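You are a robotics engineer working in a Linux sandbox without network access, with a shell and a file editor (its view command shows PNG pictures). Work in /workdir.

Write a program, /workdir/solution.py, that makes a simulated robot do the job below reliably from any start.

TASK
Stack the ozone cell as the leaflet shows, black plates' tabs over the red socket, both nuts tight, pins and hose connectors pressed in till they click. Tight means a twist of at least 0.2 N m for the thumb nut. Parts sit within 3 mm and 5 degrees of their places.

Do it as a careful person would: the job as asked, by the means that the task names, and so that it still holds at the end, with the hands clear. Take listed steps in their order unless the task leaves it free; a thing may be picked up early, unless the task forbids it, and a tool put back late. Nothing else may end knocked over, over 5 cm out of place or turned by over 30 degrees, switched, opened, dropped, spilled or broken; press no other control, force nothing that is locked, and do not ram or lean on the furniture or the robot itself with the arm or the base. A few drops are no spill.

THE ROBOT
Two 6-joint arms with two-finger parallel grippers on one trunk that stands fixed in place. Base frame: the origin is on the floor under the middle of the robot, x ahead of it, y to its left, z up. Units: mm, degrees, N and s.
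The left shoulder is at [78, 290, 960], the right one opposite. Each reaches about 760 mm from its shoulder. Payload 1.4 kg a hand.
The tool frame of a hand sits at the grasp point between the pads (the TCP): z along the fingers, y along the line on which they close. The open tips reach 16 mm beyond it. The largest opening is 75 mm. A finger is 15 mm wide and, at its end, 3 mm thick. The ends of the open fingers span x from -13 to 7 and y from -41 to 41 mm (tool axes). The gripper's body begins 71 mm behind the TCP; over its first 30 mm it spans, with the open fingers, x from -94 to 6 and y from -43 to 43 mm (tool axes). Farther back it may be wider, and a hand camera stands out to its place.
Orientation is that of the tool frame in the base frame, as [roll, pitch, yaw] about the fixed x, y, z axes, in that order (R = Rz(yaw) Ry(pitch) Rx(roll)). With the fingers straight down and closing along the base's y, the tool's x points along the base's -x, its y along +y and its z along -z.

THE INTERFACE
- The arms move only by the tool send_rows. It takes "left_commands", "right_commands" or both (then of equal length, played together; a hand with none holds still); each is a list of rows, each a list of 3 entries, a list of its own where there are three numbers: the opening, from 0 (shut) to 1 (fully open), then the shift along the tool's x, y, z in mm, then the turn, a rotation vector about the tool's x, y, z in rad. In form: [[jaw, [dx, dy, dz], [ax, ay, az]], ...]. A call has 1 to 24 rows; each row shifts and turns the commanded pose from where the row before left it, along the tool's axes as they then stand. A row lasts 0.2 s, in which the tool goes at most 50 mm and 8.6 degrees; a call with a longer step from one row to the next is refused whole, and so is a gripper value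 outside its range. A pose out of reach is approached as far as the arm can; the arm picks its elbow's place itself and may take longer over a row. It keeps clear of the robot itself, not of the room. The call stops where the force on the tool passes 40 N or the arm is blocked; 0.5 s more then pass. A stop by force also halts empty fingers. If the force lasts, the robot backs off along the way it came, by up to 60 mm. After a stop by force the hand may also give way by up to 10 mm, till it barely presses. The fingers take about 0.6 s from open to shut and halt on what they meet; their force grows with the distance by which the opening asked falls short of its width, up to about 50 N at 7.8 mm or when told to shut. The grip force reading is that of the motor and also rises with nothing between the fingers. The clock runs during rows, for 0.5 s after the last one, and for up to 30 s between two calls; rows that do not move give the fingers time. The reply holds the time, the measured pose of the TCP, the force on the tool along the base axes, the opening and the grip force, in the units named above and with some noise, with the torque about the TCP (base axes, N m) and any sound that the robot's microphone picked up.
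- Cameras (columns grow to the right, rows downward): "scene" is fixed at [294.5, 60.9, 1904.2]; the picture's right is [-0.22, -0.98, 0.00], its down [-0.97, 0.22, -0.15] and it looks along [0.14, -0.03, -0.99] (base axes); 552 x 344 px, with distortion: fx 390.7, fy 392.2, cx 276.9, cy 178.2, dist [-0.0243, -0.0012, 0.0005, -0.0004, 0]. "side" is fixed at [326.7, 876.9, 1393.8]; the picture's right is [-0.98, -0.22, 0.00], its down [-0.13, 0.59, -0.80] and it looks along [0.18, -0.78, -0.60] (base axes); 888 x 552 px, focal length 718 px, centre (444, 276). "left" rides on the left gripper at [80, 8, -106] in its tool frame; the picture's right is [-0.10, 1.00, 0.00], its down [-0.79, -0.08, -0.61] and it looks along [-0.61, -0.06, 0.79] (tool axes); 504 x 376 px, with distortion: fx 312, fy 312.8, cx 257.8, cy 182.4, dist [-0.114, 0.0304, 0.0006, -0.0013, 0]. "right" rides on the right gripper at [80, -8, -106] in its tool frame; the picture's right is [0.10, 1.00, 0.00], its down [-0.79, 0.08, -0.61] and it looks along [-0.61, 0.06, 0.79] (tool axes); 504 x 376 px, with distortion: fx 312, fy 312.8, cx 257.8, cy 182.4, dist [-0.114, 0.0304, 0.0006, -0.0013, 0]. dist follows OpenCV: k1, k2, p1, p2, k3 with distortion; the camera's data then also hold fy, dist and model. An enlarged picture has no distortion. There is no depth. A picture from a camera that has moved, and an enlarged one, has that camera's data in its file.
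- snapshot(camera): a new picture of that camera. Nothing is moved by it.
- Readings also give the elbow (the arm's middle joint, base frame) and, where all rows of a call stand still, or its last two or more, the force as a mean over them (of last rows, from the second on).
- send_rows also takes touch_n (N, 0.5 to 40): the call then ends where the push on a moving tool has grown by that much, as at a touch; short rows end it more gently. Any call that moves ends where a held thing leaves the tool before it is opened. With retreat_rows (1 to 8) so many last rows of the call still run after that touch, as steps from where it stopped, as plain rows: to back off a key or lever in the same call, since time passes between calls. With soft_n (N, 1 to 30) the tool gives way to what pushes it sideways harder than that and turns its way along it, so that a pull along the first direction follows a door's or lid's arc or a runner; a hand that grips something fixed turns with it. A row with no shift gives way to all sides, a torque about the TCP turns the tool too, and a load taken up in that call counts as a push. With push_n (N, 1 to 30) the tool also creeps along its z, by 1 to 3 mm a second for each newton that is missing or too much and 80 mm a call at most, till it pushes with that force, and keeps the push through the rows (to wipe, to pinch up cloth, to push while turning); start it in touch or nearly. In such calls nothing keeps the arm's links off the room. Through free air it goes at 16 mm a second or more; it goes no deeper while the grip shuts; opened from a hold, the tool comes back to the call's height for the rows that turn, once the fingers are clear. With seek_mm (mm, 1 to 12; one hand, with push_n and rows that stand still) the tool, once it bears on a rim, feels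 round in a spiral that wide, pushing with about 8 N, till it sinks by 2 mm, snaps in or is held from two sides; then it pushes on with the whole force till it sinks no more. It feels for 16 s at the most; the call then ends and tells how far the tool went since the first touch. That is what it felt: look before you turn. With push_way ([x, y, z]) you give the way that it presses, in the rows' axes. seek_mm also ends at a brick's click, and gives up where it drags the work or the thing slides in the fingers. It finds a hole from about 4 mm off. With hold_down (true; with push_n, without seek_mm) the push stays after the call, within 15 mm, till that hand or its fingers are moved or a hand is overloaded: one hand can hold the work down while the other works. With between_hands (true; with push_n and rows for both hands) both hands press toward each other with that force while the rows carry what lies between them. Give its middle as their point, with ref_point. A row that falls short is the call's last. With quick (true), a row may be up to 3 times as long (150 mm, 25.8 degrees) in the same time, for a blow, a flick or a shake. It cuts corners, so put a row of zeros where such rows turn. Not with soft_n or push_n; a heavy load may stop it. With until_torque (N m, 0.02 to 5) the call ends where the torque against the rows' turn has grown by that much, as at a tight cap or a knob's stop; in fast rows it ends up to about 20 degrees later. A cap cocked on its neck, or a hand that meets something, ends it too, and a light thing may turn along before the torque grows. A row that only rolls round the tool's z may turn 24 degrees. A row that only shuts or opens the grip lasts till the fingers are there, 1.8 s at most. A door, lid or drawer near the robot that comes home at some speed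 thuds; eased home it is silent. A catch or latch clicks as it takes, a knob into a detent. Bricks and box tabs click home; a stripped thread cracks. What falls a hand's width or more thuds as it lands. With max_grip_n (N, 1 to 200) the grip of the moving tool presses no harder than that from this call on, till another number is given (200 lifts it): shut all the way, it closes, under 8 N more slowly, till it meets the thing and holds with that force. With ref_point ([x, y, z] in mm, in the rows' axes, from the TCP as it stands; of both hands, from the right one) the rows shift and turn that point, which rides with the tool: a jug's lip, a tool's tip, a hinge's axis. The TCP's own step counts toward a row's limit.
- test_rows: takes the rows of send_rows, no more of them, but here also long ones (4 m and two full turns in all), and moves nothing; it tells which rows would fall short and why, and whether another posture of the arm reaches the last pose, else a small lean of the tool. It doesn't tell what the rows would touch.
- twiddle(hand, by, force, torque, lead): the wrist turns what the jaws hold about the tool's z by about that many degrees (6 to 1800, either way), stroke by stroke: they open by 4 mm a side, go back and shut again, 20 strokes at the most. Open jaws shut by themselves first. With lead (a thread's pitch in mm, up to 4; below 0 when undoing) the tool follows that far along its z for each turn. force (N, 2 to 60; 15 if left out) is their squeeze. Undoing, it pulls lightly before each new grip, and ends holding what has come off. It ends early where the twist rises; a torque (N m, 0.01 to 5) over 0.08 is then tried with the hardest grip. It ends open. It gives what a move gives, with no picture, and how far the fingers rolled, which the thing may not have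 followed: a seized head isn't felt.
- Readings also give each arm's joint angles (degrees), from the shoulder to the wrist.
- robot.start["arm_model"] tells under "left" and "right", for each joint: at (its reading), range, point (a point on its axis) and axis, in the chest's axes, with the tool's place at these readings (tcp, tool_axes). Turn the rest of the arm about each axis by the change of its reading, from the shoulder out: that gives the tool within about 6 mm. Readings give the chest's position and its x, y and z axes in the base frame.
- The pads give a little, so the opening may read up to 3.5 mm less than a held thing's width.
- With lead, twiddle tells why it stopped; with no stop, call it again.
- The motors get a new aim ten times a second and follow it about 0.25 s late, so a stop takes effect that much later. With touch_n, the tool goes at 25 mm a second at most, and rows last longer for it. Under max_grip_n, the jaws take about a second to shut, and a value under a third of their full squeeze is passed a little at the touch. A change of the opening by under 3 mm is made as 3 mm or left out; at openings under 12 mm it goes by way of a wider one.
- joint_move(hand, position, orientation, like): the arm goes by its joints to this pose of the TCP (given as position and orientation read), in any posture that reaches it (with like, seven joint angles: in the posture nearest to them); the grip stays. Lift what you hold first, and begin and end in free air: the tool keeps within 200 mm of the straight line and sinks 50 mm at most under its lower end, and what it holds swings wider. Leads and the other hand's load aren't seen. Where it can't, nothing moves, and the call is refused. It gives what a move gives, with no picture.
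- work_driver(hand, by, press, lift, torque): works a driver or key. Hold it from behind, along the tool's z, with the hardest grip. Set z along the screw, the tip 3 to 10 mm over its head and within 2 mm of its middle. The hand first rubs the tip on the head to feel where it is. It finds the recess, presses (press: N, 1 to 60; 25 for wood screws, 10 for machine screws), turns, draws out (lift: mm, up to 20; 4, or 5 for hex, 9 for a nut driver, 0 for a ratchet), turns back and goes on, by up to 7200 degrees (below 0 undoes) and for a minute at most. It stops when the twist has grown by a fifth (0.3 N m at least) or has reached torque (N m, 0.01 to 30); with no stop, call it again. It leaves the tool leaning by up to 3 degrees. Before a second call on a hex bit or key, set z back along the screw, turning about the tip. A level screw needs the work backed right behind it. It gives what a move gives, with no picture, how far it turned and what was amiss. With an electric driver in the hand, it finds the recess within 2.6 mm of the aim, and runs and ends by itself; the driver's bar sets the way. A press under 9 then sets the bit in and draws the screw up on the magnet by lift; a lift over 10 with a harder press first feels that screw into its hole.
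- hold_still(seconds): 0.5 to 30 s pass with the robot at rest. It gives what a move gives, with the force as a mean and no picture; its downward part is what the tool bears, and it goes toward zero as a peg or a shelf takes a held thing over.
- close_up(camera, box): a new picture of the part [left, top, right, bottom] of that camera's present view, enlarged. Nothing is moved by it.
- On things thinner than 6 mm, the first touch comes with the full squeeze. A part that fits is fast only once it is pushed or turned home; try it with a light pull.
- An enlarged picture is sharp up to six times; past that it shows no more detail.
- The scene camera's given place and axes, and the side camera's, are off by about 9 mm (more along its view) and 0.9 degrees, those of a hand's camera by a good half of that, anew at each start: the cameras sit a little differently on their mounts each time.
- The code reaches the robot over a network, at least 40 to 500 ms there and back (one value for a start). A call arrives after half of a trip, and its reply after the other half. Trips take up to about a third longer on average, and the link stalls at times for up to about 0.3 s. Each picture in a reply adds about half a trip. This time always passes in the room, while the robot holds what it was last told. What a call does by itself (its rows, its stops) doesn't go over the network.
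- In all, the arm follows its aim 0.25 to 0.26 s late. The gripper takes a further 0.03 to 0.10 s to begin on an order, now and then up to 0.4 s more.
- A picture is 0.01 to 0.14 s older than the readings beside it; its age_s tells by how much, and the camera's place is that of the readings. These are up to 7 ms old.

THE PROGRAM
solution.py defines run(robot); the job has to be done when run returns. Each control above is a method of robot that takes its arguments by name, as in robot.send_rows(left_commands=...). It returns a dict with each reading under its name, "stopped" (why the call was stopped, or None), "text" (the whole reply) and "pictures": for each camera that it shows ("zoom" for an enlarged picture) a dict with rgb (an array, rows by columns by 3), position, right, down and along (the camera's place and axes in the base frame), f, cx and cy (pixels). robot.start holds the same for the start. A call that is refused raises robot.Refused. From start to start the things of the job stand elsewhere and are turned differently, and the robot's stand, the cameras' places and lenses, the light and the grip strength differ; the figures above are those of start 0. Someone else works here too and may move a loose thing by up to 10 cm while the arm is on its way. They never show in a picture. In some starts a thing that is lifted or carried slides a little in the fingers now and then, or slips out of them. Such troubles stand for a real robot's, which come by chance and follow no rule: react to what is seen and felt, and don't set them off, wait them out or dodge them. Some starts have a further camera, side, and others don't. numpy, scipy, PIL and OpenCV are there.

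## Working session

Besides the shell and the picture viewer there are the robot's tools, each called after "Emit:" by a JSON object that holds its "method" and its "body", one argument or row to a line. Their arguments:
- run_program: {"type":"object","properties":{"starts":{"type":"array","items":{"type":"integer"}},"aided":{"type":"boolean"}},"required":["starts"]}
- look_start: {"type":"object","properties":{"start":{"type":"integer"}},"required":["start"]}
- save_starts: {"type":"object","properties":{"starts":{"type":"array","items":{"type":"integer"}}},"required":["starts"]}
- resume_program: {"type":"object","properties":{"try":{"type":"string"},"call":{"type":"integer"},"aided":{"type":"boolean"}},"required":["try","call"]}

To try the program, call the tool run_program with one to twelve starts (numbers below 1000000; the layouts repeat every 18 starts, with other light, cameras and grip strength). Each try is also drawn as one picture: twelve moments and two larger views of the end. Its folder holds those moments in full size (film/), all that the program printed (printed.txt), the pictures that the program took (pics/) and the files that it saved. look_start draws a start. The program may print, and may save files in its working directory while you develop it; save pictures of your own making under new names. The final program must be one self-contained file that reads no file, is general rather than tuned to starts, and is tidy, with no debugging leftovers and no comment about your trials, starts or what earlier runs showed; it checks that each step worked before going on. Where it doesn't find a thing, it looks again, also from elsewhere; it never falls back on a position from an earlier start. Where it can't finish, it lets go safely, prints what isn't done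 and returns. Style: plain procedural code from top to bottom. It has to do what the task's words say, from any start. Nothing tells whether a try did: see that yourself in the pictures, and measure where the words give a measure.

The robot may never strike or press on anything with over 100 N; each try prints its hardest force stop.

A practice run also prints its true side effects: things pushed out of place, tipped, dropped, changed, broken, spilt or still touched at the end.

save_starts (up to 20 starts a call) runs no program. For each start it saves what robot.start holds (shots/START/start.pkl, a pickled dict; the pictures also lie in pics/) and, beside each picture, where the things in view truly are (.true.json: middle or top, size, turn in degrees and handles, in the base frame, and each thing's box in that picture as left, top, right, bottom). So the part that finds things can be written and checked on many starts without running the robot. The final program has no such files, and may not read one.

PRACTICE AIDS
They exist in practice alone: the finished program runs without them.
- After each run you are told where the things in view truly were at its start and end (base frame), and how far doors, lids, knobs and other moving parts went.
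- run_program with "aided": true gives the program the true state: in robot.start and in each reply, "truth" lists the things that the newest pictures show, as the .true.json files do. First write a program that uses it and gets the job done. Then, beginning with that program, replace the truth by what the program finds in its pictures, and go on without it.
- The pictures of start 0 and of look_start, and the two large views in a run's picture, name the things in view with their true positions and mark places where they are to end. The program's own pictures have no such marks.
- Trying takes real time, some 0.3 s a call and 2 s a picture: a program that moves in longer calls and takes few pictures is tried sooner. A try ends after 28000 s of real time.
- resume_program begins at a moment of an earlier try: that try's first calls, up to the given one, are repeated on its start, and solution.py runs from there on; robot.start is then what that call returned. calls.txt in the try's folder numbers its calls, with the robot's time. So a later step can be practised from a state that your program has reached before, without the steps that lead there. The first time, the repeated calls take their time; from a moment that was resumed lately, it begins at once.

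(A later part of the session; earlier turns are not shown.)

```bash
cd /workdir; cat src/60_planning.py
```

```text
# ---------------------------------------------------------------- room for the hand

def solid_points(s, step=None):
    """The corners of a box or rod; with a step, points all over it."""
    if s[0] == 'box':
        axes = [np.linspace(a, b, 2 + (int((b - a) / step) if step else 0)) for a, b in zip(s[1], s[2])]
        P = np.array(np.meshgrid(*axes)).reshape(3, -1).T
        return P[((P == s[1]) | (P == s[2])).any(1)]
    if s[0] == 'rod':
        heights = np.linspace(s[4], s[5], 2 + (int((s[5] - s[4]) / step) if step else 0))
        return np.concatenate([circle(*s[1:4], z, step or 8)[0] for z in heights])
    return np.zeros((0, 3))


def points_of(shape, step=10):
    return np.concatenate([solid_points(s, step) for s in shape])


def map_cells(P):
    return (P[..., :2] - CORNER) / CELL


def height_maps(but=None):
    """Height of whatever stands on the table, four times over, widened more and more."""
    heights = np.full(CELLS, TABLE, np.float32)
    if 'easel' in S:
        B = things('base')[0]['T']
        inside = cv2.fillConvexPoly(np.zeros(CELLS, np.uint8), map_cells(apply(B, S['easel']))[:, ::-1].astype(np.int32), 1)
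        behind = S['easel'][:, 1].max() - apply(inv(B), level_grid(TABLE)[inside > 0])[:, 1]
        heights[inside > 0] = TABLE + 8 + 1.3 * behind
    solids = [apply(t['T'], solid_points(s)) for t in THINGS if t is not but and t['state'] in ('loose', 'set')
              for s in t['shape'] if s[0] in ('box', 'rod')]
    for P in sorted(solids, key=lambda P: P[:, 2].max()):
        cv2.fillConvexPoly(heights, cv2.convexHull(map_cells(P)[:, ::-1].round().astype(np.int32)), float(P[:, 2].max()))
    return np.array([cv2.dilate(heights, cv2.getStructuringElement(cv2.MORPH_ELLIPSE, (n, n))) for n in (3, 7, 11, 19)])


def height_under(maps, level, P):
    cells = map_cells(P).round().astype(int)
    return maps[level, cells[..., 0].clip(0, CELLS[0] - 1), cells[..., 1].clip(0, CELLS[1] - 1)]


# A finger in slices: z, its rear x and its thickness.
SLICES = [(16.5, -8.7, 2.5), (8, -14, 3.5), (0, -19, 4.5), (-7, -23, 5.5), (-14, -27, 6.5), (-23, -32, 11),
          (-32, -38, 15), (-42, -48, 19), (-52, -66, 24), (-62, -90, 25)]


def hand_points(hand, opening, shut=None):
    """Points over the hand, in the tool's axes, and which of them are fingertips."""
    F = np.array([[x, t, z] for z, rear, thick in SLICES for t in (0, thick)
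                  for x in np.linspace(rear, 7, 2 + int((7 - rear) / 11))])
    fingers = [finger(F, side, opening) for side in (-1, 1)]
    if shut is not None:
        fingers += [finger(F[F[:, 2] > -10], side, shut) for side in (-1, 1)]
    y = 8 * SIDE[hand]
    P = np.concatenate(fingers + [points_of([box(-94, 6, -43, 43, -101, -71), box(72, 108, y - 15, y + 15, -133, -96),
                                             box(0, 72, -5, 5, -130, -120), rod(-44, 36, -200, -110)], 14)])
    return P, P[:, 2] > -20


def headroom(maps, Ts, P, tips):
    """How far points could sink from each pose: keeping just clear, and keeping well clear."""
    W = P @ Ts[:, :3, :3].transpose(0, 2, 1) + Ts[:, None, :3, 3]
    return [(W[..., 2] - height_under(maps, np.where(tips, *levels), W) - np.where(tips, 0, above)).min(1)
            for levels, above in (((0, 2), 4), ((1, 3), 10))]


def strain(hand, Ts):
    """What it costs the arm to take these poses; infinite where it cannot with some play left."""
    q = true_joints(hand, Ts)
    spare = deg(np.minimum(q - JOINT_LOW, JOINT_HIGH - q))
    spare[..., 2] = np.minimum(deg(q[..., 2]) - 30, spare[..., 2])
    cost = (np.maximum([12, 12, 22, 12, 14, 14] - spare, 0) ** 2 / 6).sum(-1)
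    cost = cost + np.maximum(240 - norm((Ts[..., :3, 3] - shoulder(hand))[..., :2], axis=-1), 0)
    return np.where(spare.min(-1) > 5, cost, np.inf)


# ---------------------------------------------------------------- ways to hold the parts

PAD = np.array([[6, 0, 16], [-8.7, 0, 16.8], [-42, 0, -40], [8, 0, -40]])


def pad_point(lean, height):
    """The middle of a leaning pad, so high over its lowest corner."""
    P = PAD @ ry(-lean).T
    level = P[:, 2].max() - height
    cuts = [a + (b - a) * (level - a[2]) / (b[2] - a[2]) for a, b in zip(P, np.roll(P, 1, 0))
            if (a[2] - level) * (b[2] - level) < 0]
    return ry(lean) @ np.mean(cuts, axis=0)


def grip(at, turn, lean, cant, across, height, cost, gap=6.5, frame=np.eye(4), pad=None):
    """A grip across a part: the fingers touch it at the point at, so high over their tips.

    With a positive lean the camera's side of the hand is the lower one. Angles are in degrees.
    """
    R = rz(rad(turn)) @ rx(rad(cant)) @ np.diag([-1.0, 1.0, -1.0]) @ ry(rad(-lean))
    pad = pad_point(rad(lean), height + across / 2 * np.tan(rad(abs(cant)))) if pad is None else pad
    G = pose(R, at - R @ pad)
    lowest = min(apply(G, finger(PAD[:2], side, across))[:, 2].min() for side in (-1, 1))
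    return {'G': frame @ G, 'across': across, 'opening': across + 2 * gap, 'below': max(-lowest, 0), 'cost': cost}


def grips_for(kind):
    leans, out = range(-35, 46, 5), []
    if kind in FLAT[1:3]:
        out += [grip([x, 0, 1], turn, lean, cant, 52, 6, abs(lean) / 2 + abs(x - 6) / 4 + 3 * abs(cant))
                for turn in (0, 180) for lean in leans for x in (-36, -18, 0, 18, 36) for cant in (-5, 0, 5)]
        out += [grip([0, 0, 1], turn, lean, 0, 52, 0.7, 60 + 4 * abs(lean - 3)) for turn in (0, 180) for lean in range(-15, 16, 5)]
    if kind == 'gasket':
        out += [grip([x, y, 2.5], 0, lean, cant, 10, height, abs(lean) / 2 + abs(x) / 4 + 3 * abs(cant) + 15 * (height < 3))
                for x in (-24, -12, 0, 12, 24) for y in (-21, 21) for lean in leans for cant in (-5, 0, 5)
                for height in (2.2, 6.5)]
        out += [grip([x, 0, 2.5], 90, lean, cant, 29, height, 40 + abs(lean) / 2 + 2 * abs(cant) + 15 * (height < 3), 5)
                for x in (-60.5, 60.5) for lean in leans for cant in (-10, -5, 0, 5, 10) for height in (2.2, 6.5)]
    if kind == 'end plate':
        out += [grip([x, 0, 6], 0, lean, cant, 52, 5.7, abs(lean) / 2 + abs(x) / 4 + 4 * abs(cant))
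                for lean in leans for x in (-36, -18, 0, 18, 36) for cant in (-5, 0, 5)]
        out += [grip([0, 0, 15.5], 90, lean, 0, 58, 3.2, 40 + abs(lean) / 2) for lean in leans]
    for gap, extra in ((7, 0), (4, 15)):
        if kind == 'bush':
            out += [grip([0, 0, 6], 0, lean, 0, 18, 5.5, abs(lean) / 2 + extra, gap) for lean in leans]
        if kind == 'nut':
            out += [grip([0, 0, 11], 0, lean, 0, 26, 8, abs(lean) / 2 + extra, gap) for lean in leans]
        if kind in PINS:
            out += [grip([0, 0, 72], 0, lean, 0, 15, 0, 1.5 * abs(lean - 8) + extra, gap, pad=np.array([-2, 0, 6]))
                    for lean in range(-75, 76, 5)]
        if kind == 'connector':
            level = pose(ry(-np.pi / 2), (0, 0, 24))
            out += [grip([0, 0, 0], turn, lean, 0, 16, height, 45 - abs(lean) + extra + 6 * (6.7 - height), gap, level)
                    for turn in (0, 180) for lean in leans for height in (6.7, 4.5, 3)]
        if kind == 'standing connector':
            out += [grip([0, 0, 41], 0, lean, 0, 11, 8, 1.5 * abs(lean - 8) + extra, gap) for lean in leans]
    return out


def turns_of(kind):
    """The turns about its z axis that leave a part the same."""
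    count = {'gasket': 2, 'end plate': 2, 'black plate': 1, 'grey plate': 1, 'base': 1}.get(kind, 24)
    return np.array([pose(rz(2 * np.pi * k / count)) for k in range(count)])


def rate(hand, kind, grips, spot, maps, taking):
    """For each grip: the cost of taking the part from a spot or leaving it there, the best grip pose, and the drop."""
    G = turns_of(kind)[None] @ np.array([g['G'] for g in grips])[:, None]
    Ts = spot['T'] @ G
    slope = deg(np.arcsin(np.abs(Ts[..., 2, 1]).clip(0, 1)))
    cost = strain(hand, Ts) + (0 if kind in FLAT else np.where(slope < 32, slope, np.inf))
    Ts[..., 2, 3] += spot['rise']
    cost = np.maximum(cost, strain(hand, Ts))
    Ts[..., 2, 3] -= spot['rise']
    drop = np.zeros(cost.shape)
    sizes = np.array([(g['opening'], g['across']) for g in grips])
    for size in np.unique(sizes, axis=0):
        m = (sizes == size).all(1)[:, None] & np.isfinite(cost)
        if m.any():
            narrow, wide = headroom(maps, Ts[m], *hand_points(hand, *size))
            drop[m] = np.maximum(-narrow, 0)
            cost[m] += np.clip(-wide - drop[m], 0, 8) * 2
    if not taking and spot['solid']:
        drop = np.maximum(drop, np.array([g['below'] for g in grips])[:, None])
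    cost = np.where(drop <= (0.8 if taking else spot['slack']), cost + 1.5 * np.maximum(drop - 6, 0), np.inf)
    i, j = np.arange(len(grips)), cost.argmin(1)
    return cost[i, j], G[i, j], drop[i, j]


# ---------------------------------------------------------------- planning how a part gets to its place

RELAY_COST = 70.0


def spot_at(T, rise=15.0, slack=10.0, solid=False, cost=0.0):
    """A place for a part: how far it is lifted off, how far it may drop onto it, and whether that has a full floor."""
    return {'T': T, 'rise': rise, 'slack': slack, 'solid': solid, 'cost': cost}


def lying(kind):
    """How a part lies on the table, with its middle over the origin."""
    if kind in PINS:
        return pose(ry(np.pi / 2 - 0.078), (-50, 0, 2.9))
    return pose(ry(np.pi / 2), (-21.5, 0, 8)) if kind == 'connector' else np.eye(4)


def spare_spots(thing, maps):
    """Free places where a part can be laid down to be taken anew."""
    kind, spots = thing['kind'], []
    P = points_of(thing['shape'], 8)
    if kind in FLAT[:3]:
        for rack in things('rack', 'small rack'):
            for y in np.arange(-124.5, 125, 41.5) if rack['kind'] == 'rack' else [0]:
                spots += [spot_at(rack['T'] @ flat(0, y, 17, turn), cost=0) for turn in (0, np.pi)[:1 + (kind != 'gasket')]]
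    corners = np.concatenate([apply(t['T'], points_of(t['shape'], 200)) for t in THINGS if t['state'] != 'held'])
    table = cv2.convexHull(corners[:, :2].astype(np.float32))
    lie = lying(kind)
    turns = rad(np.arange(0, {'bush': 1, 'nut': 1, 'gasket': 180, 'end plate': 180}.get(kind, 360), 30))
    B = things('base')[0]['T']
    for x in range(-360, 361, 45):
        for y in range(-160, 241, 40):
            p = apply(B, [x, y, 0])
            if cv2.pointPolygonTest(table, (float(p[0]), float(p[1])), True) > 15:
                spots += [spot_at(flat(p[0], p[1], TABLE, yaw_of(B) + turn) @ lie, cost=10) for turn in turns]
    return [s for s in spots if height_under(maps, 3, apply(s['T'], P)).max() < apply(s['T'], P)[:, 2].min() + 1.5]


def reachable(hand, spot):
    return 150 < reach_to(hand, spot['T'][:3, 3]) < 780


def plan(thing, goal, T=None, least=0, most=2):
    """The cheapest way to bring a part to the goal, laying it down on the way if need be: cost and first move."""
    kind, maps = thing['kind'], height_maps(thing)
    style = 'standing connector' if kind == 'connector' and thing['T'][2, 2] > 0.7 else kind
    if ('grips', style) not in S:
        S['grips', style] = grips_for(style)
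    grips = S['grips', style]
    own = np.array([g['cost'] for g in grips])
    start = spot_at(thing['T'] if T is None else T, 40 if kind in PINS else 12)

    def rated(spot, taking, among):
        cost, G, drop = np.full((2, len(grips)), np.inf), np.zeros((2, len(grips), 4, 4)), np.zeros((2, len(grips)))
        for k, hand in enumerate(SIDE):
            i = np.flatnonzero(among[k])
            if len(i) and reachable(hand, spot):
                cost[k, i], G[k, i], drop[k, i] = rate(hand, kind, [grips[n] for n in i], spot, maps, taking)
        return cost, G, drop

    def move(spot, there, after):
        total = take[0] + there[0] + own + spot['cost'] + after
        k, i = np.unravel_index(total.argmin(), total.shape)
        return total[k, i], {'hand': list(SIDE)[k], 'grip': dict(grips[i], G=take[1][k, i]), 'spot': spot,
                             'turned': there[1][k, i], 'drop': there[2][k, i], 'final': spot is goal}

    def cheapest(cost, count):
        return np.isfinite(cost) & (cost <= np.sort(cost, axis=1)[:, [min(count, len(grips) - 1)]])

    everything = np.ones((2, len(grips)), bool)
    take, leave = rated(start, True, everything), rated(goal, False, everything)
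    best = move(goal, leave, 0.0 if least == 0 else np.inf)
    if best[0] < RELAY_COST + 30 or most == 0 or thing['T'][2, 2] > 0.7 and kind in PINS + ('connector',) or np.isinf(take[0]).all() or np.isinf(leave[0]).all():
        return best
    spots = spare_spots(thing, maps)
    first = [rated(s, False, cheapest(take[0] + own, 80)) for s in spots]
    last = np.array([(rated(s, True, cheapest(leave[0] + own, 80))[0] + leave[0] + own).min() for s in spots])
    best = min([best] + [move(s, there, RELAY_COST + rest) for s, there, rest in zip(spots, first, last)], key=lambda m: m[0])
    if np.isfinite(best[0]) or most == 1:
        return best
    ends = [n for n in np.argsort(last)[:30] if np.isfinite(last[n])]
    onward = np.min([rated(spots[n], False, everything)[0] + last[n] for n in ends] + [own * everything + np.inf], axis=0)
    costs = [move(s, there, 0.0)[0] for s, there in zip(spots, first)]
    return min([best] + [move(spots[n], first[n], 2 * RELAY_COST + (rated(spots[n], True, everything)[0] + own + onward).min())
                         for n in np.argsort(costs)[:60]], key=lambda m: m[0])


def plan_drag(thing, way, distance):
    """How fingertips hook behind a flat part to draw it so far along the level direction way: cost and move."""
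    T, best = thing['T'], (np.inf, None)
    P = points_of(thing['shape'], 8)
    around, without = height_maps(), height_maps(thing)
    if any((height_under(without, 1, apply(T, P) + way * d) > T[2, 3] + 1.5).any() for d in np.arange(10, distance + 9, 8)):
        return best
    edge = apply(T, [6 * (thing['kind'] in FLAT[1:3]), 0, 0]) - way * 26
    yaw = np.arctan2(-way[1], -way[0])
    for hand in SIDE:
        styles = [(lean, 0, 0, opening) for lean in range(0, 46, 5) for opening in (66, 40)]
        styles += [(lean, aside, roll, 0) for lean in range(30, 66, 5) for aside in (-30, -15, 0, 15, 30) for roll in (-90, 90)]
        for lean, aside, roll, opening in styles:
            R = downward(yaw + rad(aside + roll), rad(lean), yaw + rad(aside))
            points, tips = hand_points(hand, opening)
            low = points[tips] @ R.T
            floor = low[:, 2].min()
            deep = min(6.0, T[2, 3] - TABLE - 0.9)
            touching = low[low[:, 2] < floor + deep + P[:, 2].max() + 2]
            start = pose(R, edge - way * (8 + (touching @ way).max()) - UP * (floor + deep))
            poses = np.array([shifted(start, way * d) for d in np.linspace(0, distance + 8, 8)])
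            cost = strain(hand, poses).max() + lean / 2 + 40 * (opening == 0) + 10 * (opening < 50) + abs(aside)
            if cost < best[0] and headroom(without, poses, points, tips)[0].min() > -0.5 \
                    and headroom(around, poses[:1], points, tips)[0].min() > -0.5:
                best = (cost, {'hand': hand, 'hook': inv(T) @ start, 'opening': opening, 'shift': way * distance})
    return best


def best_move(thing, goal):
    """As plan, but a flat part that lies too far out may be drawn nearer first."""
    best = plan(thing, goal, most=1)
    if best[0] > 60 and thing['kind'] in FLAT:
        T = thing['T']
        rack = [r for r in things('rack') if (np.abs((inv(r['T']) @ T)[:2, 3]) < [40, 170]).all() and T[2, 3] > TABLE + 10]
        way = rack[0]['T'][:3, 1] if rack else T[:3, 1]
        way = way * np.sign(way @ (np.array([60, 0, 0]) - T[:3, 3]))
        if rack or T[2, 3] < TABLE + 5:
            for distance in (42, 83, 125, 166, 249):
                if rack and abs(apply(inv(rack[0]['T']), T[:3, 3] + way * distance)[1]) > 135:
                    break
                cost, move = plan_drag(thing, way, distance)
                if cost + 40 < best[0]:
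                    total = cost + 40 + distance / 10 + plan(thing, goal, shifted(T, way * distance), most=1)[0]
                    best = min(best, (total, move), key=lambda m: m[0])
    return best if np.isfinite(best[0]) else plan(thing, goal)


def goal_of(kind, slot=0, level=0.0):
    """Where a part is to end: slot is +1 on the red socket's side and -1 on the other."""
    host = things('base')[0]
    B = host['T']
    if kind in FLAT:
        spot = spot_at(B @ flat(0, 0, level, np.pi * (kind == 'grey plate')), STUD_Z + 10 - level, min(32, 69 - level), True)
    elif kind == 'bush':
        spot = spot_at(B @ flat(slot * STUD_X, 0, level), STUD_Z + 10 - level, 10)
    elif kind == 'nut':
        spot = spot_at(B @ flat(slot * STUD_X, 0, 82), 26, 0.5)
    elif kind == 'connector':
        host = things('end plate')[0]
        spot = spot_at(host['T'] @ flat(slot * PORT_X * np.sign(host['T'][:3, 0] @ B[:3, 0]), 0, 10), 36, 0.5)
    else:
        spot = spot_at(B @ flat(slot * SOCKET_X, 0, SOCKET_Z - 4), 60, 0.5)
    return {**spot, 'host': host, 'on host': inv(host['T']) @ spot['T']}
```

```bash
cd /workdir; cat src/70_handling.py src/77_plugs.py src/80_job.py
```

```text
# ---------------------------------------------------------------- getting about

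def travel(hand, q):
    """Go to these joints, rising on the way as far as it takes to pass over everything."""
    arm, maps = ARM[hand], height_maps()
    P, tips = hand_points(hand, width(hand))
    if arm['held'] is not None:
        load = apply(arm['held']['grip'], points_of(arm['held']['shape']))
        P, tips = np.r_[P, load], np.r_[tips, np.ones(len(load), bool)]
    heights = np.array([forward(hand, end)[2, 3] for end in (arm['q'], q)])
    for lift in (0, 20, 40, 60, 80, 100, 130, 160, 200, 250):
        up, over = (risen(hand, end, dz) for end, dz in zip((arm['q'], q), np.maximum(heights.min() + lift - heights, 0)))
        way = np.linspace(up, over, int(deg(np.abs(over - up).max()) / 1.5) + 2)
        if headroom(maps, np.array([true_pose(hand, step) for step in way]), P, tips & False)[1].min() > 6:
            break
    path = []
    for a, b in ((arm['q'], up), (over, q)):
        path.append([*np.linspace(a, b, int(norm((forward(hand, a) - forward(hand, b))[:3, 3]) / 22) + 2)[1:], b])
    play(hand, path[0] + [over] + path[1] + [q])


def park(hand, swing=75):
    """Fold an arm away to its side."""
    q = rad([swing * SIDE[hand], -5, 105, 80, 0, 0])
    if np.abs(ARM[hand]['q'] - q).max() > 0.01:
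        travel(hand, q)


def parked(hand):
    return ARM[hand]['q'][0] * SIDE[hand] > rad(70)


def use(hand):
    if not parked(OTHER[hand]):
        park(OTHER[hand])


def viewpoints(hand, target, distance=230):
    """Tool poses from which the hand's camera has the target in full view, the easiest first."""
    maps, way = height_maps(), bearing(hand, target)
    sight = ARM[hand]['mount'][:3, :3] @ unit(np.array([0, -0.15, 1]))
    Ts = []
    for lean in range(0, 61, 15):
        for roll in range(-90, 91, 30):
            R = downward(way + rad(roll), rad(lean), way)
            if (R @ sight)[2] < -0.55:
                Ts.append(pose(R, target - R @ (ARM[hand]['mount'][:3, 3] + sight * distance)))
    Ts = np.array(Ts)
    cost = strain(hand, Ts) + 40 * (Ts[:, :3, :3] @ sight)[:, 2]
    cost[headroom(maps, Ts, *hand_points(hand, 75))[1] < 25] = np.inf
    return [Ts[i] for i in np.argsort(cost) if np.isfinite(cost[i])]


def learn_arm(hand):
    """Look at the rack and the base from several sides, which tells how the arm truly lies."""
    use(hand)
    jaws(hand, 75)
    base = things('base')[0]['T']
    rack = min(things('rack'), key=lambda r: reach_to(hand, r['T'][:3, 3]))['T']
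    targets = [apply(rack, [0, 0, 17]), apply(rack, [0, 0, 17]), apply(base, [0, 0, 30]), apply(base, [0, 0, 30])]
    found, last = 0, None
    for k, target in enumerate(targets):
        views = viewpoints(hand, target, 280 if k == 0 else 230)[:8]
        if not views:
            continue
        last = views[0] if k % 2 == 0 else min(views, key=lambda T: T[:3, 0] @ last[:3, 0])
        travel(hand, joints_for(hand, last))
        pic = photo(hand)
        if found or get_bearings(pic):
            found += len(observe_all(pic))
        dbg('learn', hand, found, deg(offsets(hand)), pic=pic)
    if not found:
        raise Trouble(f'the {hand} camera finds none of the parts')
    ARM[hand]['learnt'] = True


# ---------------------------------------------------------------- taking a part

def look_at(hand, thing):
    """Find a resting thing from where the hand is."""
    pic = photo(hand)
    observe_all(pic, but=thing)
    if thing['kind'] not in FLAT:
        pic = photo(hand, middle_of(thing['kind'], thing['T']), 130 if thing['kind'] in PINS else 110)
    found = observe(pic, thing, 0.5)
    if not found:
        loosen(thing, np.r_[8, 8, 0, 0, 0, rad(6)])
        found = observe(pic, thing, 0.65)
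    dbg('look', thing['kind'], S['last fit'][1:], thing['T'][:3, 3], pic=pic)
    if not found:
        thing['state'] = 'lost'
        raise Trouble(f'the {thing["kind"]} is not where it was')


def slips_of(thing):
    """Ways in which a part may have slid or turned between the fingers."""
    slides = [pose(p=ry(a) @ [r, 0, 0]) for r in (3, 7) for a in np.arange(6) * np.pi / 3]
    if thing['kind'] in PINS:
        return [pose(p=thing['grip'][:3, 2] * r) for r in (3, -3, 7, -7)]
    rolls = [pose(rx(rad(a))) for a in (-12, 12) if thing['kind'] == 'gasket']
    return rolls + [pose(ry(rad(a))) for a in (-8, 8, -18, 18)] + slides


def measure(pic, thing, slips, good):
    """Find how a part sits in the fingers, trying these slips till a good share of its edges fits; True where it shows."""
    set_screens(pic, thing)
    T0, J = expected(pic, thing)
    prior = np.linalg.inv(J @ S['P'] @ J.T + fit_spread(thing, T0))
    best = (0.0,)
    for slip in [np.eye(4)] + slips:
        start = T0 @ inv(thing['grip']) @ slip @ thing['grip']
        T, share, count, H = fit(pic, thing['shape'], start, prior, spans=(9, 6, 4, 3, 2, 1.5, 1.5), T0=T0)
        miss = twist(inv(T0) @ T)
        best = max(best, (share * (count > 20) - 0.01 * miss @ prior @ miss, share, T, H), key=lambda b: b[0])
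        if best[0] > good:
            break
    G = thing['grip']
    if best[0] > 0.4:
        absorb(pic, thing, best[2], best[3] / 2)
        thing['share'] = best[1]
    dbg('held', thing['kind'], best[:2], count, twist(thing['grip'] @ inv(G)) * [1, 1, 1, 57, 57, 57], width(thing['hand']))
    return best[0] > 0.4


def lower_onto(hand, T, height, points, tolerance=1.5):
    """Bring the tool down to T from so high over it; gives how far above T it ends."""
    hover(hand, raised(T, height - 3), 3, points, tolerance, tries=4)
    line(hand, T, 3)
    for _ in range(3):
        short = tool(hand)[2, 3] - T[2, 3]
        if short < 0.8 or short > 6:
            break
        sink(hand, short + 0.3, 1)
    return tool(hand)[2, 3] - T[2, 3]


def take(thing, move):
    hand, g = move['hand'], move['grip']
    arm = ARM[hand]
    use(hand)
    jaws(hand, g['opening'])
    top = apply(thing['T'], points_of(thing['shape']))[:, 2].max()
    tips = np.concatenate([finger(PAD[:2], side, g['opening']) for side in (-1, 1)])
    height = top - apply(thing['T'] @ g['G'], tips)[:, 2].min() + 4
    travel(hand, risen(hand, joints_for(hand, thing['T'] @ g['G']), height + 25))
    look_at(hand, thing)
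    T = thing['T'] @ g['G']
    short = lower_onto(hand, T, height, tips)
    dbg('down', short, (tool(hand) - T)[:3, 3], S['reply'][hand + '_force'])
    if short > 3:
        raise Trouble(f'the fingers do not get down beside the {thing["kind"]}')
    grip = inv(tool(hand)) @ thing['T']
    held = jaws(hand, 0)
    if not 0.6 * g['across'] < held < g['across'] + 3:
        raise Trouble(f'the fingers missed the {thing["kind"]}')
    grip[1, 3] = inv(g['G'])[1, 3]
    thing.update(grip=grip, hand=hand, state='held', across=held, share=1.0, home=thing['T'], move=move)
    set_pose(thing, thing['T'], 0.5, 0.5)
    arm['held'] = thing
    if move['final']:
        spot = move['spot']
        move['place'] = spot['on host'] @ inv(spot['T']) @ same_way(thing['kind'], spot['T'], spot['T'] @ move['turned'] @ grip)


def lift(hand):
    rise(hand, 12, 3)
    rise(hand, 35 if ARM[hand]['held']['kind'] in PINS else 20)
    still_held(hand)


def still_held(hand):
    if width(hand) < 0.7 * ARM[hand]['held']['across']:
        raise Trouble(f'the {ARM[hand]["held"]["kind"]} has slipped out')


def let_go(hand, opening, T, state):
    """Open the fingers; the part is expected to come to rest at T."""
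    thing = ARM[hand]['held']
    jaws(hand, opening)
    set_pose(thing, T, 1.0 if state == 'set' else 4.0, 1.0 if state == 'set' else 4.0)
    thing['state'], ARM[hand]['held'] = state, None


def same_way(kind, T, like):
    """Of the poses that are all one for this part, that nearest to the pose like."""
    return max(T @ turns_of(kind), key=lambda U: np.trace(U[:3, :3].T @ like[:3, :3]))


def lay_down(move):
    hand, g = move['hand'], move['grip']
    thing = ARM[hand]['held']
    T = raised(move['spot']['T'] @ move['turned'], move['drop'] + 0.5)
    travel(hand, risen(hand, joints_for(hand, T), 30))
    still_held(hand)
    look_at_work(hand, True)
    place = same_way(thing['kind'], move['spot']['T'], T @ thing['grip'])
    T = raised(T, raised(place, move['drop'] + 0.5)[2, 3] - (T @ thing['grip'])[2, 3])
    lower_onto(hand, T, 14, np.zeros((1, 3)), 2.5)
    lying = tool(hand) @ thing['grip']
    let_go(hand, g['opening'], pose(place[:3, :3], np.r_[lying[:2, 3], place[2, 3]]), 'loose')
    rise(hand, 30, 5)


def put_aside(hand):
    """Lay what a hand holds on the nearest free place."""
    thing = ARM[hand]['held']
    maps, g = height_maps(thing), dict(thing['move']['grip'], G=inv(thing['grip']))
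    moves = []
    for spot in spare_spots(thing, maps):
        cost, turned, drop = (v[0] for v in rate(hand, thing['kind'], [g], spot, maps, False))
        moves.append((cost + spot['cost'] + norm((spot['T'] - thing['home'])[:3, 3]) / 10,
                      {'hand': hand, 'grip': g, 'spot': spot, 'turned': turned, 'drop': drop}))
    lay_down(min(moves, key=lambda m: m[0])[1])


def drag(thing, move):
    """Hook the fingertips behind a flat part and draw it nearer."""
    hand = move['hand']
    use(hand)
    jaws(hand, move['opening'])
    travel(hand, risen(hand, joints_for(hand, thing['T'] @ move['hook']), 45))
    look_at(hand, thing)
    T = raised(thing['T'] @ move['hook'], -1.5)
    hover(hand, T, 12, np.zeros((1, 3)), 2.0, tries=4)
    sink(hand, tool(hand)[2, 3] - T[2, 3])
    length = norm(move['shift']) + 8
    for d in np.linspace(0, length, int(length / 22) + 2)[1:]:
        goal = shifted(T, unit(move['shift']) * d)
        line(hand, goal, 4)
        dbg('drag', d, (tool(hand) - goal)[:3, 3], S['reply'][hand + '_force'])
        retrim(hand, 0.7)
    line(hand, shifted(aim(hand), UP * 6 - unit(move['shift']) * 8), 4)
    ARM[hand]['trim'] = np.zeros(6)
    rise(hand, 30)
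    set_pose(thing, shifted(thing['T'], move['shift']), 5, 4)
# ---------------------------------------------------------------- pins and hose connectors

TAB_Z = {'red pin': 44.5, 'black pin': 51.3}


def lean_of(hand):
    return deg(np.arccos(-tool(hand)[2, 2]))


def peck(move, high, low, enough):
    """Dip the held part from one height to another, round about its place, till it gets below enough."""
    hand = move['hand']
    about = [heading(a)[:2] * r for r in (1.5, 3) for a in rad([0, 120, 240, 180, 300, 60])]
    for dx, dy in [(0, 0), (0, 0)] + about:
        line(hand, tool_over(move, high, dx, dy), 3)
        dbg(' up', dx, dy, where(hand))
        line(hand, tool_over(move, low, dx, dy), 2)
        dbg('peck', where(hand), true_of(hand))
        still_held(hand)
        if held_height(hand) < enough:
            return True
    return False


def press_home(move):
    """Press the held plug down harder and harder; True where it clicks."""
    hand = move['hand']
    tip = ARM[hand]['held']['grip'][:3, 3]
    line(hand, tool_over(move, held_height(hand)), 3)
    clicked = False
    try:
        for force in range(4, 37, 4):
            bear_down(hand, force, tip)
            dbg('push', force, where(hand), true_of(hand))
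            clicked = 'click' in S['reply']['text']
            if clicked:
                break
            play(hand, [joints_for(hand, tool_over(move, held_height(hand)))])
        bear_down(hand, 0, tip)
    except Stopped:
        clicked = 'click' in S['reply']['text']
    return clicked


def plug_in(move, standing):
    """Put a pin or a connector into its place; True where it clicked. A hand that leans far only leaves it standing there."""
    hand = move['hand']
    thing = ARM[hand]['held']
    if not standing:
        bring_over(move, STUD_Z + 12)
    dbg('over', where(hand), true_of(hand))
    upright = lean_of(hand) < 37
    if thing['kind'] in PINS:
        enter(move, TAB_Z[thing['kind']], 4, 4.0)
        if not peck(move, TAB_Z[thing['kind']] - 3, SOCKET_Z - 2, SOCKET_Z + 3):
            raise Trouble('the pin does not pass the tabs')
        if upright:
            peck(move, SOCKET_Z + 4, SOCKET_Z - 10, SOCKET_Z - 2.5)
    elif not standing:
        mouth = height_of(move['spot']['host']['T']) + 18
        enter(move, mouth, 2.5, 1.8)
        line(hand, tool_over(move, mouth - 14), 2)
        dbg('port', where(hand), true_of(hand))
    clicked = upright and press_home(move)
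    T = raised(place_for(move), held_height(hand) - height_of(place_for(move)))
    let_go(hand, move['grip']['opening'], T, 'set' if clicked else 'loose')
    if not clicked:
        set_pose(thing, T, 1.0, 1.0, np.r_[2, rad([5, 5])])
    rise(hand, 40, 5)
    dbg('left', T[:3, 3], true_of(hand, thing))
    return clicked
# ---------------------------------------------------------------- the job

STEPS = ([(kind, 0) for kind in ['gasket', 'black plate', 'gasket', 'grey plate'] * 2 + ['gasket', 'end plate']]
         + [('bush', 1), ('bush', -1), ('nut', 1), ('nut', -1), ('red pin', 1), ('black pin', -1),
            ('connector', 1), ('connector', -1)])


def level_for(step):
    return BED_Z + sum(THICK.get(kind, 0) for kind, _ in STEPS[:step])


def choose(step):
    """Which part to use for a step, and its first move. One that lies in front of the next plate goes first."""
    kind, slot = STEPS[step]
    following = [k for k, _ in STEPS[step + 1:] if k in FLAT[1:3]][:1] if kind in FLAT else []
    options = []
    for thing in things(kind, state='loose'):
        cost, move = best_move(thing, goal_of(kind, slot, level_for(step)))
        in_front = any(norm((t['T'] - thing['T'])[:2, 3]) < 100 for t in things(*following, state='loose'))
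        options.append((cost - 100 * in_front - 200 * (thing is S.get('in work')), thing, move))
    if not options or np.isinf(min(o[0] for o in options)):
        raise Trouble(f'no {kind} can be reached')
    return min(options, key=lambda o: o[0])[1:]


def do_step(step):
    kind, slot = STEPS[step]
    for _ in range(6):
        thing, move = choose(step)
        S['in work'] = thing
        dbg('move', step, kind, thing['T'][:3, 3], move=(thing, move))
        if 'hook' in move:
            drag(thing, move)
            continue
        standing = kind == 'connector' and thing['T'][2, 2] > 0.7
        take(thing, move)
        if not standing:
            lift(move['hand'])
        if not move['final']:
            lay_down(move)
        elif kind in PINS + ('connector',):
            if plug_in(move, standing):
                return
        else:
            return seat(move, kind, slot, step)


def seat(move, kind, slot, step):
    thing = ARM[move['hand']]['held']
    if kind == 'nut':
        onto_the_thread(move)
        dbg('turns', screw_down(thing))
    else:
        over_the_studs(move)


def recover():
    """After a mishap: put down what is still held, get the hands clear and look at everything again."""
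    for hand, arm in ARM.items():
        thing = arm['held']
        if thing is not None and width(hand) < 0.7 * thing['across']:
            thing.update(T=tool(hand) @ thing['grip'], state='lost')
            arm['held'] = None
        if not parked(hand):
            if arm['held'] is None:
                jaws(hand, width(hand) + 12)
            rise(hand, 60)
        if arm['held'] is not None:
            put_aside(hand)
    survey()


def attempt(step):
    for _ in range(4):
        try:
            return do_step(step)
        except Trouble as trouble:
            dbg('TROUBLE', trouble)
            recover()
    raise Trouble('gave up')
```

```bash
cd /workdir; cat src/75_fitting.py dev/debug.py dev/n9.py dev/m1.py
```

```text
# ---------------------------------------------------------------- putting parts in their places

LEDGE_Z = 77.0


def base_pose():
    return things('base')[0]['T']


def height_of(T):
    return (inv(base_pose()) @ T)[2, 3]


def held_height(hand):
    return height_of(tool(hand) @ ARM[hand]['held']['grip'])


def place_for(move):
    return move['spot']['host']['T'] @ move['place']


def tool_over(move, z, dx=0.0, dy=0.0, turn=0.0):
    """The tool pose that holds the part over its place at height z, shifted along the base's axes and turned."""
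    T = place_for(move)
    T = shifted(T, base_pose()[:3, :3] @ [dx, dy, z - height_of(T)]) @ pose(rz(turn))
    return T @ inv(ARM[move['hand']]['held']['grip'])


def look_at_work(hand, slipped=False):
    """Find the base and the part in the fingers; True where the part shows."""
    thing = ARM[hand]['held']
    loosen(thing, np.r_[0.4, 0.1, 0.4, rad([0.3, 1, 0.3])])
    if slipped:
        loosen(thing, [3, 0.7, 3, 0.15 if thing['kind'] == 'gasket' else 0.03, 0.1, 0.02])
    pic = photo(hand)
    seen = observe_all(pic)
    dbg('base', [t['kind'] for t in seen], S['last fit'][1:], deg(offsets(hand)), pic=pic)
    motion_of(thing)
    if thing['kind'] in PINS and slipped:
        pic = photo(hand, thing['T'][:3, 3], 40)
        measure(pic, thing, [pose(ry(rad(a))) for a in np.arange(-12, 12.1, 2)], 1.0)
        dbg('tip', pic=pic)
    if thing['kind'] not in FLAT:
        pic = photo(hand, middle_of(thing['kind'], thing['T']), 105 if thing['kind'] in PINS else 70)
    found = measure(pic, thing, slips_of(thing) * slipped, min(0.9, thing['share'] - 0.04))
    dbg('near', pic=pic)
    return found


def view_of_place(move, z):
    """A tool pose near the one over the place from which the camera sees the base past the part."""
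    hand, over = move['hand'], tool_over(move, z)
    if ARM[hand]['held']['kind'] in FLAT:
        return ([T for T in (tool_over(move, z, 0, dy) for dy in (50, -50)) if np.isfinite(strain(hand, T))] + [over])[0]
    mount, maps = ARM[hand]['mount'], height_maps()
    back = -unit((over @ mount)[:3, 2] * [1, 1, 0])
    target = apply(base_pose(), [0.6 * (inv(base_pose()) @ place_for(move))[0, 3], 0, 60])
    views = [shifted(over, back * d + UP * up) for d in range(0, 151, 30) for up in (0, 25)]
    rows = [pixels(ARM[hand]['lens'], apply(inv(T @ mount), target))[1] for T in views]
    room = headroom(maps, np.array(views), *hand_points(hand, width(hand)))[1]
    cost = np.maximum(70 - np.array(rows), 0) + np.arange(len(views)) + strain(hand, np.array(views)) / 5 + 1000 * (room < 5)
    return views[cost.argmin()]


def bring_over(move, z):
    """Carry the held part to height z over its place, and look at both on the way."""
    hand = move['hand']
    thing = ARM[hand]['held']
    view = view_of_place(move, z)
    travel(hand, joints_for(hand, view))
    hover(hand, view, 0, np.zeros((1, 3)), 99, tries=1)
    still_held(hand)
    if not look_at_work(hand, True):
        raise Trouble(f'the {thing["kind"]} does not show in the fingers')
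    if thing['kind'] not in FLAT:
        line(hand, tool_over(move, z), 15)


def enter(move, mouth, depth, spread):
    """Lower the held part by depth past the height mouth, trying round about where it bears on a rim."""
    hand = move['hand']
    thing = ARM[hand]['held']
    large = thing['kind'] in FLAT
    points = np.array([[-STUD_X, 0, 0], [STUD_X, 0, 0]] if large else [[0.0, 0, 0]])
    way = bearing(hand, place_for(move)[:3, 3]) - yaw_of(base_pose())
    about = [heading(way + a)[:2] * spread for a in rad([0, 180, 120, 300, 240, 60])]
    for k, (dx, dy) in enumerate([(0, 0), (0, 0), (0, 0)] + about):
        miss = hover(hand, tool_over(move, mouth, dx, dy), 7 if large else 5, apply(thing['grip'], points), 0.5 if large else 0.35)
        if miss > 3:
            raise Trouble('the arm does not come to rest where it should')
        sink(hand, held_height(hand) - mouth + depth + 6)
        dbg('land', k, miss, (inv(base_pose()) @ tool(hand) @ thing['grip'])[:3, 3], S['reply'][hand + '_force'], width(hand))
        still_held(hand)
        if held_height(hand) < mouth - depth:
            return
        if large or k < 2:
            look_at_work(hand, large)
        if not large:
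            absorb_touch(thing, mouth)
        dbg('  at', (inv(base_pose()) @ tool(hand) @ thing['grip'])[:3, 3])
        play(hand, [swung(hand, joints_for(hand, tool_over(move, mouth)), 8)] * 3, pace=0.3)
    raise Trouble(f'the {thing["kind"]} does not go into its place')


def over_the_studs(move):
    """Thread a flat part or a bush over the studs and let it go on the stack."""
    hand = move['hand']
    thing = ARM[hand]['held']
    bring_over(move, STUD_Z + 18)
    enter(move, STUD_Z, 6, 1.9)
    for dx, dy, turn in ((0, 0, 0), (0, 3, 0), (0, -3, 0), (3, 0, 0), (-3, 0, 0), (0, 0, 2), (0, 0, -2)):
        line(hand, tool_over(move, LEDGE_Z + 5, dx, dy, rad(turn)), 4)
        line(hand, tool_over(move, max(LEDGE_Z - 12, move['place'][2, 3]), dx, dy, rad(turn)), 4)
        dbg('ledge', dx, dy, turn, held_height(hand), S['reply'][hand + '_force'])
        if held_height(hand) < LEDGE_Z - 3:
            break
    else:
        raise Trouble(f'the {thing["kind"]} sticks on the studs')
    line(hand, tool_over(move, move['place'][2, 3] + move['drop'] + 1), 4)
    dbg('low', move['place'][2, 3], held_height(hand), S['reply'][hand + '_force'], width(hand))
    let_go(hand, move['grip']['opening'], base_pose() @ move['place'], 'set')
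    rise(hand, 40)
    pic = photo(hand)
    observe_all(pic)
    set_pose(thing, thing['T'], 1.5, 1.5, np.r_[4, rad([3, 3])])
    share = observe(pic, thing)
    dbg('set', share, twist(inv(base_pose() @ move['place']) @ thing['T']) * [1, 1, 1, 57, 57, 57], pic=pic)


# ---------------------------------------------------------------- the thumb nuts

NUT_START, NUT_END, NUT_OPENING = 84.0, 78.0, 42.0
TIGHT = 0.2


def onto_the_thread(move):
    """Slip a nut over its stud, down to where its thread begins."""
    hand = move['hand']
    bring_over(move, STUD_Z + 14)
    enter(move, STUD_Z, 4, 1.5)
    line(hand, tool_over(move, NUT_START - 4), 3)
    dbg('low', held_height(hand), S['reply'][hand + '_force'])
    let_go(hand, NUT_OPENING, base_pose() @ flat(*move['place'][:2, 3], NUT_START), 'set')
    rise(hand, 30)


def longest_stroke(nut):
    """The hand, the grip and the turn of the longest easy clockwise stroke."""
    maps, turns, best = height_maps(nut), turns_of('nut'), (-np.inf,)
    for hand in SIDE:
        for lean in range(-30, 41, 5):
            G = turns @ grip([0, 0, 11], 0, lean, 0, 26, 9.5, 0)['G']
            Ts = nut['T'] @ G
            easy = (strain(hand, Ts) < 12) & (headroom(maps, Ts, *hand_points(hand, NUT_OPENING))[0] > 5)
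            for j in range(len(turns)):
                n = min(int(np.argmin(np.roll(easy[::-1], j + 1))) - 1, 12)
                best = max(best, (n - abs(lean) / 6, hand, G[j], rad(15 * n)), key=lambda b: b[0])
    if best[3] < rad(40):
        raise Trouble('there is no room to turn the nut')
    return best[1:]


def turn_to(hand, nut, G, start, end, step, **options):
    """Turn the hand about the nut's axis, clockwise from one angle to another."""
    angles = np.r_[np.linspace(start, end, int(abs(end - start) / step) + 2)[1:], end]
    play(hand, [joints_for(hand, nut['T'] @ pose(rz(-a)) @ G) for a in angles], **options)


def turned_by(hand, nut, G):
    return np.pi / 2 - wrap(yaw_of(inv(nut['T']) @ tool(hand) @ inv(G)) + np.pi / 2)


def proves_tight(hand, nut, G):
    """Turn on by little steps; True where the twist rises to twice what is asked."""
    start, twists = turned_by(hand, nut, G), [0.0]
    for angle in start + rad(np.arange(2, 10, 1.5)):
        turn_to(hand, nut, G, angle, angle, 1)
        twists.append(S['reply'][hand + '_moment'][2])
        dbg('twist', deg(angle - start), deg(turned_by(hand, nut, G) - start), twists[-1])
        if min(twists[-2:]) > 0.3 and twists[-1] > 2 * TIGHT:
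            return True
    return False


def screw_down(nut):
    """Turn a nut stroke by stroke till it is tight; gives by how many turns it went."""
    hand, G, stroke = longest_stroke(nut)
    use(hand)
    jaws(hand, NUT_OPENING)
    travel(hand, risen(hand, joints_for(hand, nut['T'] @ G), 40))
    observe_all(photo(hand))
    lower_onto(hand, nut['T'] @ G, 25, np.zeros((1, 3)))
    turns = 0.0
    for _ in range(int(8 * 2 * np.pi / stroke)):
        if not 21 < jaws(hand, 0) < 29:
            raise Trouble('the fingers missed the nut')
        # The aim lies a little low, which presses the nut onto its thread.
        nut['T'], tight = raised(nut['T'], -3), False
        try:
            turn_to(hand, nut, G, 0, stroke, rad(6.5 if turns < 5 else 4.5), until_torque=0.3)
        except Stopped:
            tight = proves_tight(hand, nut, G)
        done = turned_by(hand, nut, G)
        dbg('stroke', turns, deg(done), (inv(nut['T']) @ tool(hand) @ inv(G))[:3, 3], S['reply'][hand + '_force'])
        turns += done / (2 * np.pi)
        nut['T'] = raised(nut['T'], 3 - done / (2 * np.pi))
        turn_to(hand, nut, G, done, done, 1)
        jaws(hand, NUT_OPENING)
        if tight:
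            rise(hand, 35)
            return turns
        turn_to(hand, nut, G, done, 0, rad(6.5))
        retrim(hand, 0.5)
    raise Trouble('the nut does not get tight')
import pickle, time, traceback
np.set_printoptions(precision=1,suppress=True,linewidth=200)
D={'calls':0,'n':0,'t0':time.time(),'log':[]}
def draw(pic,items,k=1):
    im=cv2.resize(pic['rgb'][:,:,::-1],None,fx=k,fy=k,interpolation=cv2.INTER_CUBIC)
    for shape,T,col in items:
        P,uv,n=edge_points(pic,shape,T,6)
        for u in (uv+.5)*k-.5: cv2.circle(im,(int(u[0]*16),int(u[1]*16)),8,col,-1,cv2.LINE_AA,4)
    return im
def desc(thing,m):
    if 'hook' in m:
        T=thing['T']@m['hook']; return '%s-drag%d(l%d,o%d)'%(m['hand'][0],norm(m['shift']),deg(np.arccos(-T[2,2])),m['opening'])
    T=thing['T']@m['grip']['G']; U=m['spot']['T']@m['turned']; f=lambda T:'%d/%d'%(round(deg(np.arcsin(-T[2,0]))),round(deg(np.arcsin(T[2,1]))))
    return '%s[w%d %s>%s d%d]%s'%(m['hand'][0],m['grip']['across'],f(T),f(U),m['drop'],'' if m['final'] else '@%d,%d,%d'%tuple(m['spot']['T'][:3,3]))
def fmt(a):
    if isinstance(a,(float,np.floating)): return '%.2f'%a if abs(a)<10 else '%.1f'%a
    if isinstance(a,(tuple,list)): return '('+' '.join(map(fmt,a))+')'
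    return ' '.join(str(a).split()).replace('[ ','[')
def dbg(*a,pic=None,move=None):
    s=' '.join(map(fmt,a))
    if move: s+=' '+desc(*move)
    if pic is not None:
        name='p%03d'%pic.get('no',D['calls']); s+=' <%s>'%name
        d={k:v for k,v in pic.items() if isinstance(k,str) and k not in('gx','gy','screens')}
        d['C']=camera_of(pic)[0]; back=inv(d['C']); items=[]
        for t in THINGS:
            if t['state']=='held': motion_of(t); items.append((t['shape'],back@t['T'],(0,255,255),t['kind']))
            elif t['state'] in('loose','lost') or t['kind'] not in FLAT[:3] or t is S.get('in work'): items.append((t['shape'],back@t['T'],(0,255,0),t['kind']))
        d['things']=[(i[3],i[1]) for i in items]; pic['screens']=[]
        if 'hand' in pic: d['mount']=ARM[pic['hand']]['mount']
        pickle.dump(d,open(name+'.pkl','wb')); cv2.imwrite(name+'.jpg',draw(pic,[i[:3] for i in items],1.5))
    open('log.txt','a').write('%d %s\n'%(D['calls'],s))
_call,_call_camera=call,call_camera
def call(name,**a):
    D['calls']+=1; D['n']+=1
    if D['n']>D.get('limit',1300) or time.time()-D['t0']>D.get('real',5000): raise RuntimeError('limit')
    r=_call(name,**a)
    for h in SIDE:
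        if h+'_commands' in a and 'trim' in ARM[h]: D['log'].append((D['calls'],h,ARM[h]['q'].copy(),ARM[h]['trim'].copy(),ARM[h]['way'].copy(),ARM[h]['push'].copy(),read_joints(h),r[h+'_force'],r[h+'_moment'],r[h+'_grip_width'],ARM[h]['held'] is not None))
    x=[l for l in r['text'].split('\n') if l.strip() and not l.startswith(('left','right','chest','clock','stops so far'))]
    if name not in('snapshot','close_up') and (x or r['stopped']): dbg('  TEXT',' / '.join(x)[:260])
    return r
def call_camera(name,**a):
    D['calls']+=1; return _call_camera(name,**a)
_photo=photo
def photo(*a,**k):
    p=_photo(*a,**k); p['no']=D['calls']; return p
def checkpoint(name):
    S['reply']=dict(S['reply'],pictures={}); pickle.dump(({k:v for k,v in S.items() if k not in('robot',) and not(isinstance(k,tuple))},ARM,THINGS,D['calls']),open('ck_%s.pkl'%name,'wb')); pickle.dump(D['log'],open('joints.pkl','wb'))
    dbg('CK',name,'clock',S['reply']['clock'],'real %.0f'%(time.time()-D['t0']))
def restore(robot,path):
    s,a,t,D['calls']=pickle.load(open('/workdir/runs/'+path+'.pkl','rb')); S.clear(); S.update(s,robot=robot); ARM.clear(); ARM.update(a); THINGS[:]=t
    for x in THINGS: x['shape']=SHAPE[x['kind']]
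def side(name,P,half=60,cam='side'):
    sd=S['views'][cam]; u,v=pixels(sd,apply(inv(given_pose(sd)),np.array(P,float)))
    p=call_camera('close_up',camera=cam,box=[int(u-half*1.6),int(v-half),int(u+half*1.6),int(v+half)]); cv2.imwrite(name+'.jpg',p['rgb'][:,:,::-1])
def opening_moves(robot):
    begin(robot); S['views']={k:{a:b for a,b in v.items() if a!='rgb'} for k,v in robot.start['pictures'].items()}
    survey(); dbg('survey',[t['kind'] for t in THINGS].__len__())
    for h in SIDE: learn_arm(h)
    checkpoint('start')
def guarded(f):
    def run(robot):
        try: f(robot)
        except Exception: dbg('EXC',traceback.format_exc()[-700:]); checkpoint('exc'); print('EXC')
    return run
NAMES={'red pin':'red terminal pin','black pin':'black terminal pin','connector':'hose connector','nut':'thumb nut'}
def where(hand):
    B=base_pose(); T=inv(B)@tool(hand)@ARM[hand]['held']['grip']
    return '%s tilt%s F%s'%(T[:3,3],deg(T[:2,2]),np.array(S['reply'][hand+'_force'])@B[:3,:3])
def true_of(hand,thing=None):
    if not D.get('aided'): return ''
    thing=thing or ARM[hand]['held']; motion_of(thing); p=middle_of(thing['kind'],thing['T'])
    r=S['robot'].snapshot(camera=hand); D['calls']+=1
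    c=[(norm(t['centre']-p),np.array(t['centre']),t['tilt']) for t in r.get('truth',[]) if t['name']==NAMES[thing['kind']]]
    if not c: return 'TRUE ?'
    d,c,tilt=min(c,key=lambda c:c[0]); return 'TRUE %s tilt %d err %s'%(c,tilt,p-c)
@guarded
def run(robot):
    restore(robot,'026_start6/ck_tight'); D.update(limit=450,aided=True,real=1500); S['reply']=robot.start
    for h in SIDE:
        dbg(h,width(h),ARM[h]['held'] is None,deg(ARM[h]['q']),deg(read_joints(h)))
    dbg([(t['kind'],t['state'],(inv(base_pose())@t['T'])[:3,3]) for t in things('nut','bush','end plate','connector',*PINS)])
    for t in things('bush'): p=(inv(base_pose())@t['T'])[0,3]; t['T']=base_pose()@flat(np.sign(p)*STUD_X,0,69)
    S['nut']['T']=base_pose()@flat(STUD_X,0,78); S['nut']['state']='set'
    for h in SIDE:
        if not parked(h):
            resync(h); ARM[h]['held']=None; jaws(h,45); rise(h,40)
    for t in things('end plate'): loosen(t,[.5,.5,1,0,0,.005])
    unsettle(1,0.3)
    for step in (14,16,15,17):
        try: do_step(step)
        except Trouble as e:
            dbg('TROUBLE',e)
            try: recover()
            except Trouble: recover()
        checkpoint(str(step))
    for h in SIDE: park(h)
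    side('s2',apply(base_pose(),[0,0,60]),70)
@guarded
def run(robot):
    opening_moves(robot)
    for h in SIDE: dbg(h,deg(offsets(h)),shift_of(h),ARM[h]['mount'][:3,3])
    for step in range(12):
        attempt(step); checkpoint(str(step))
```

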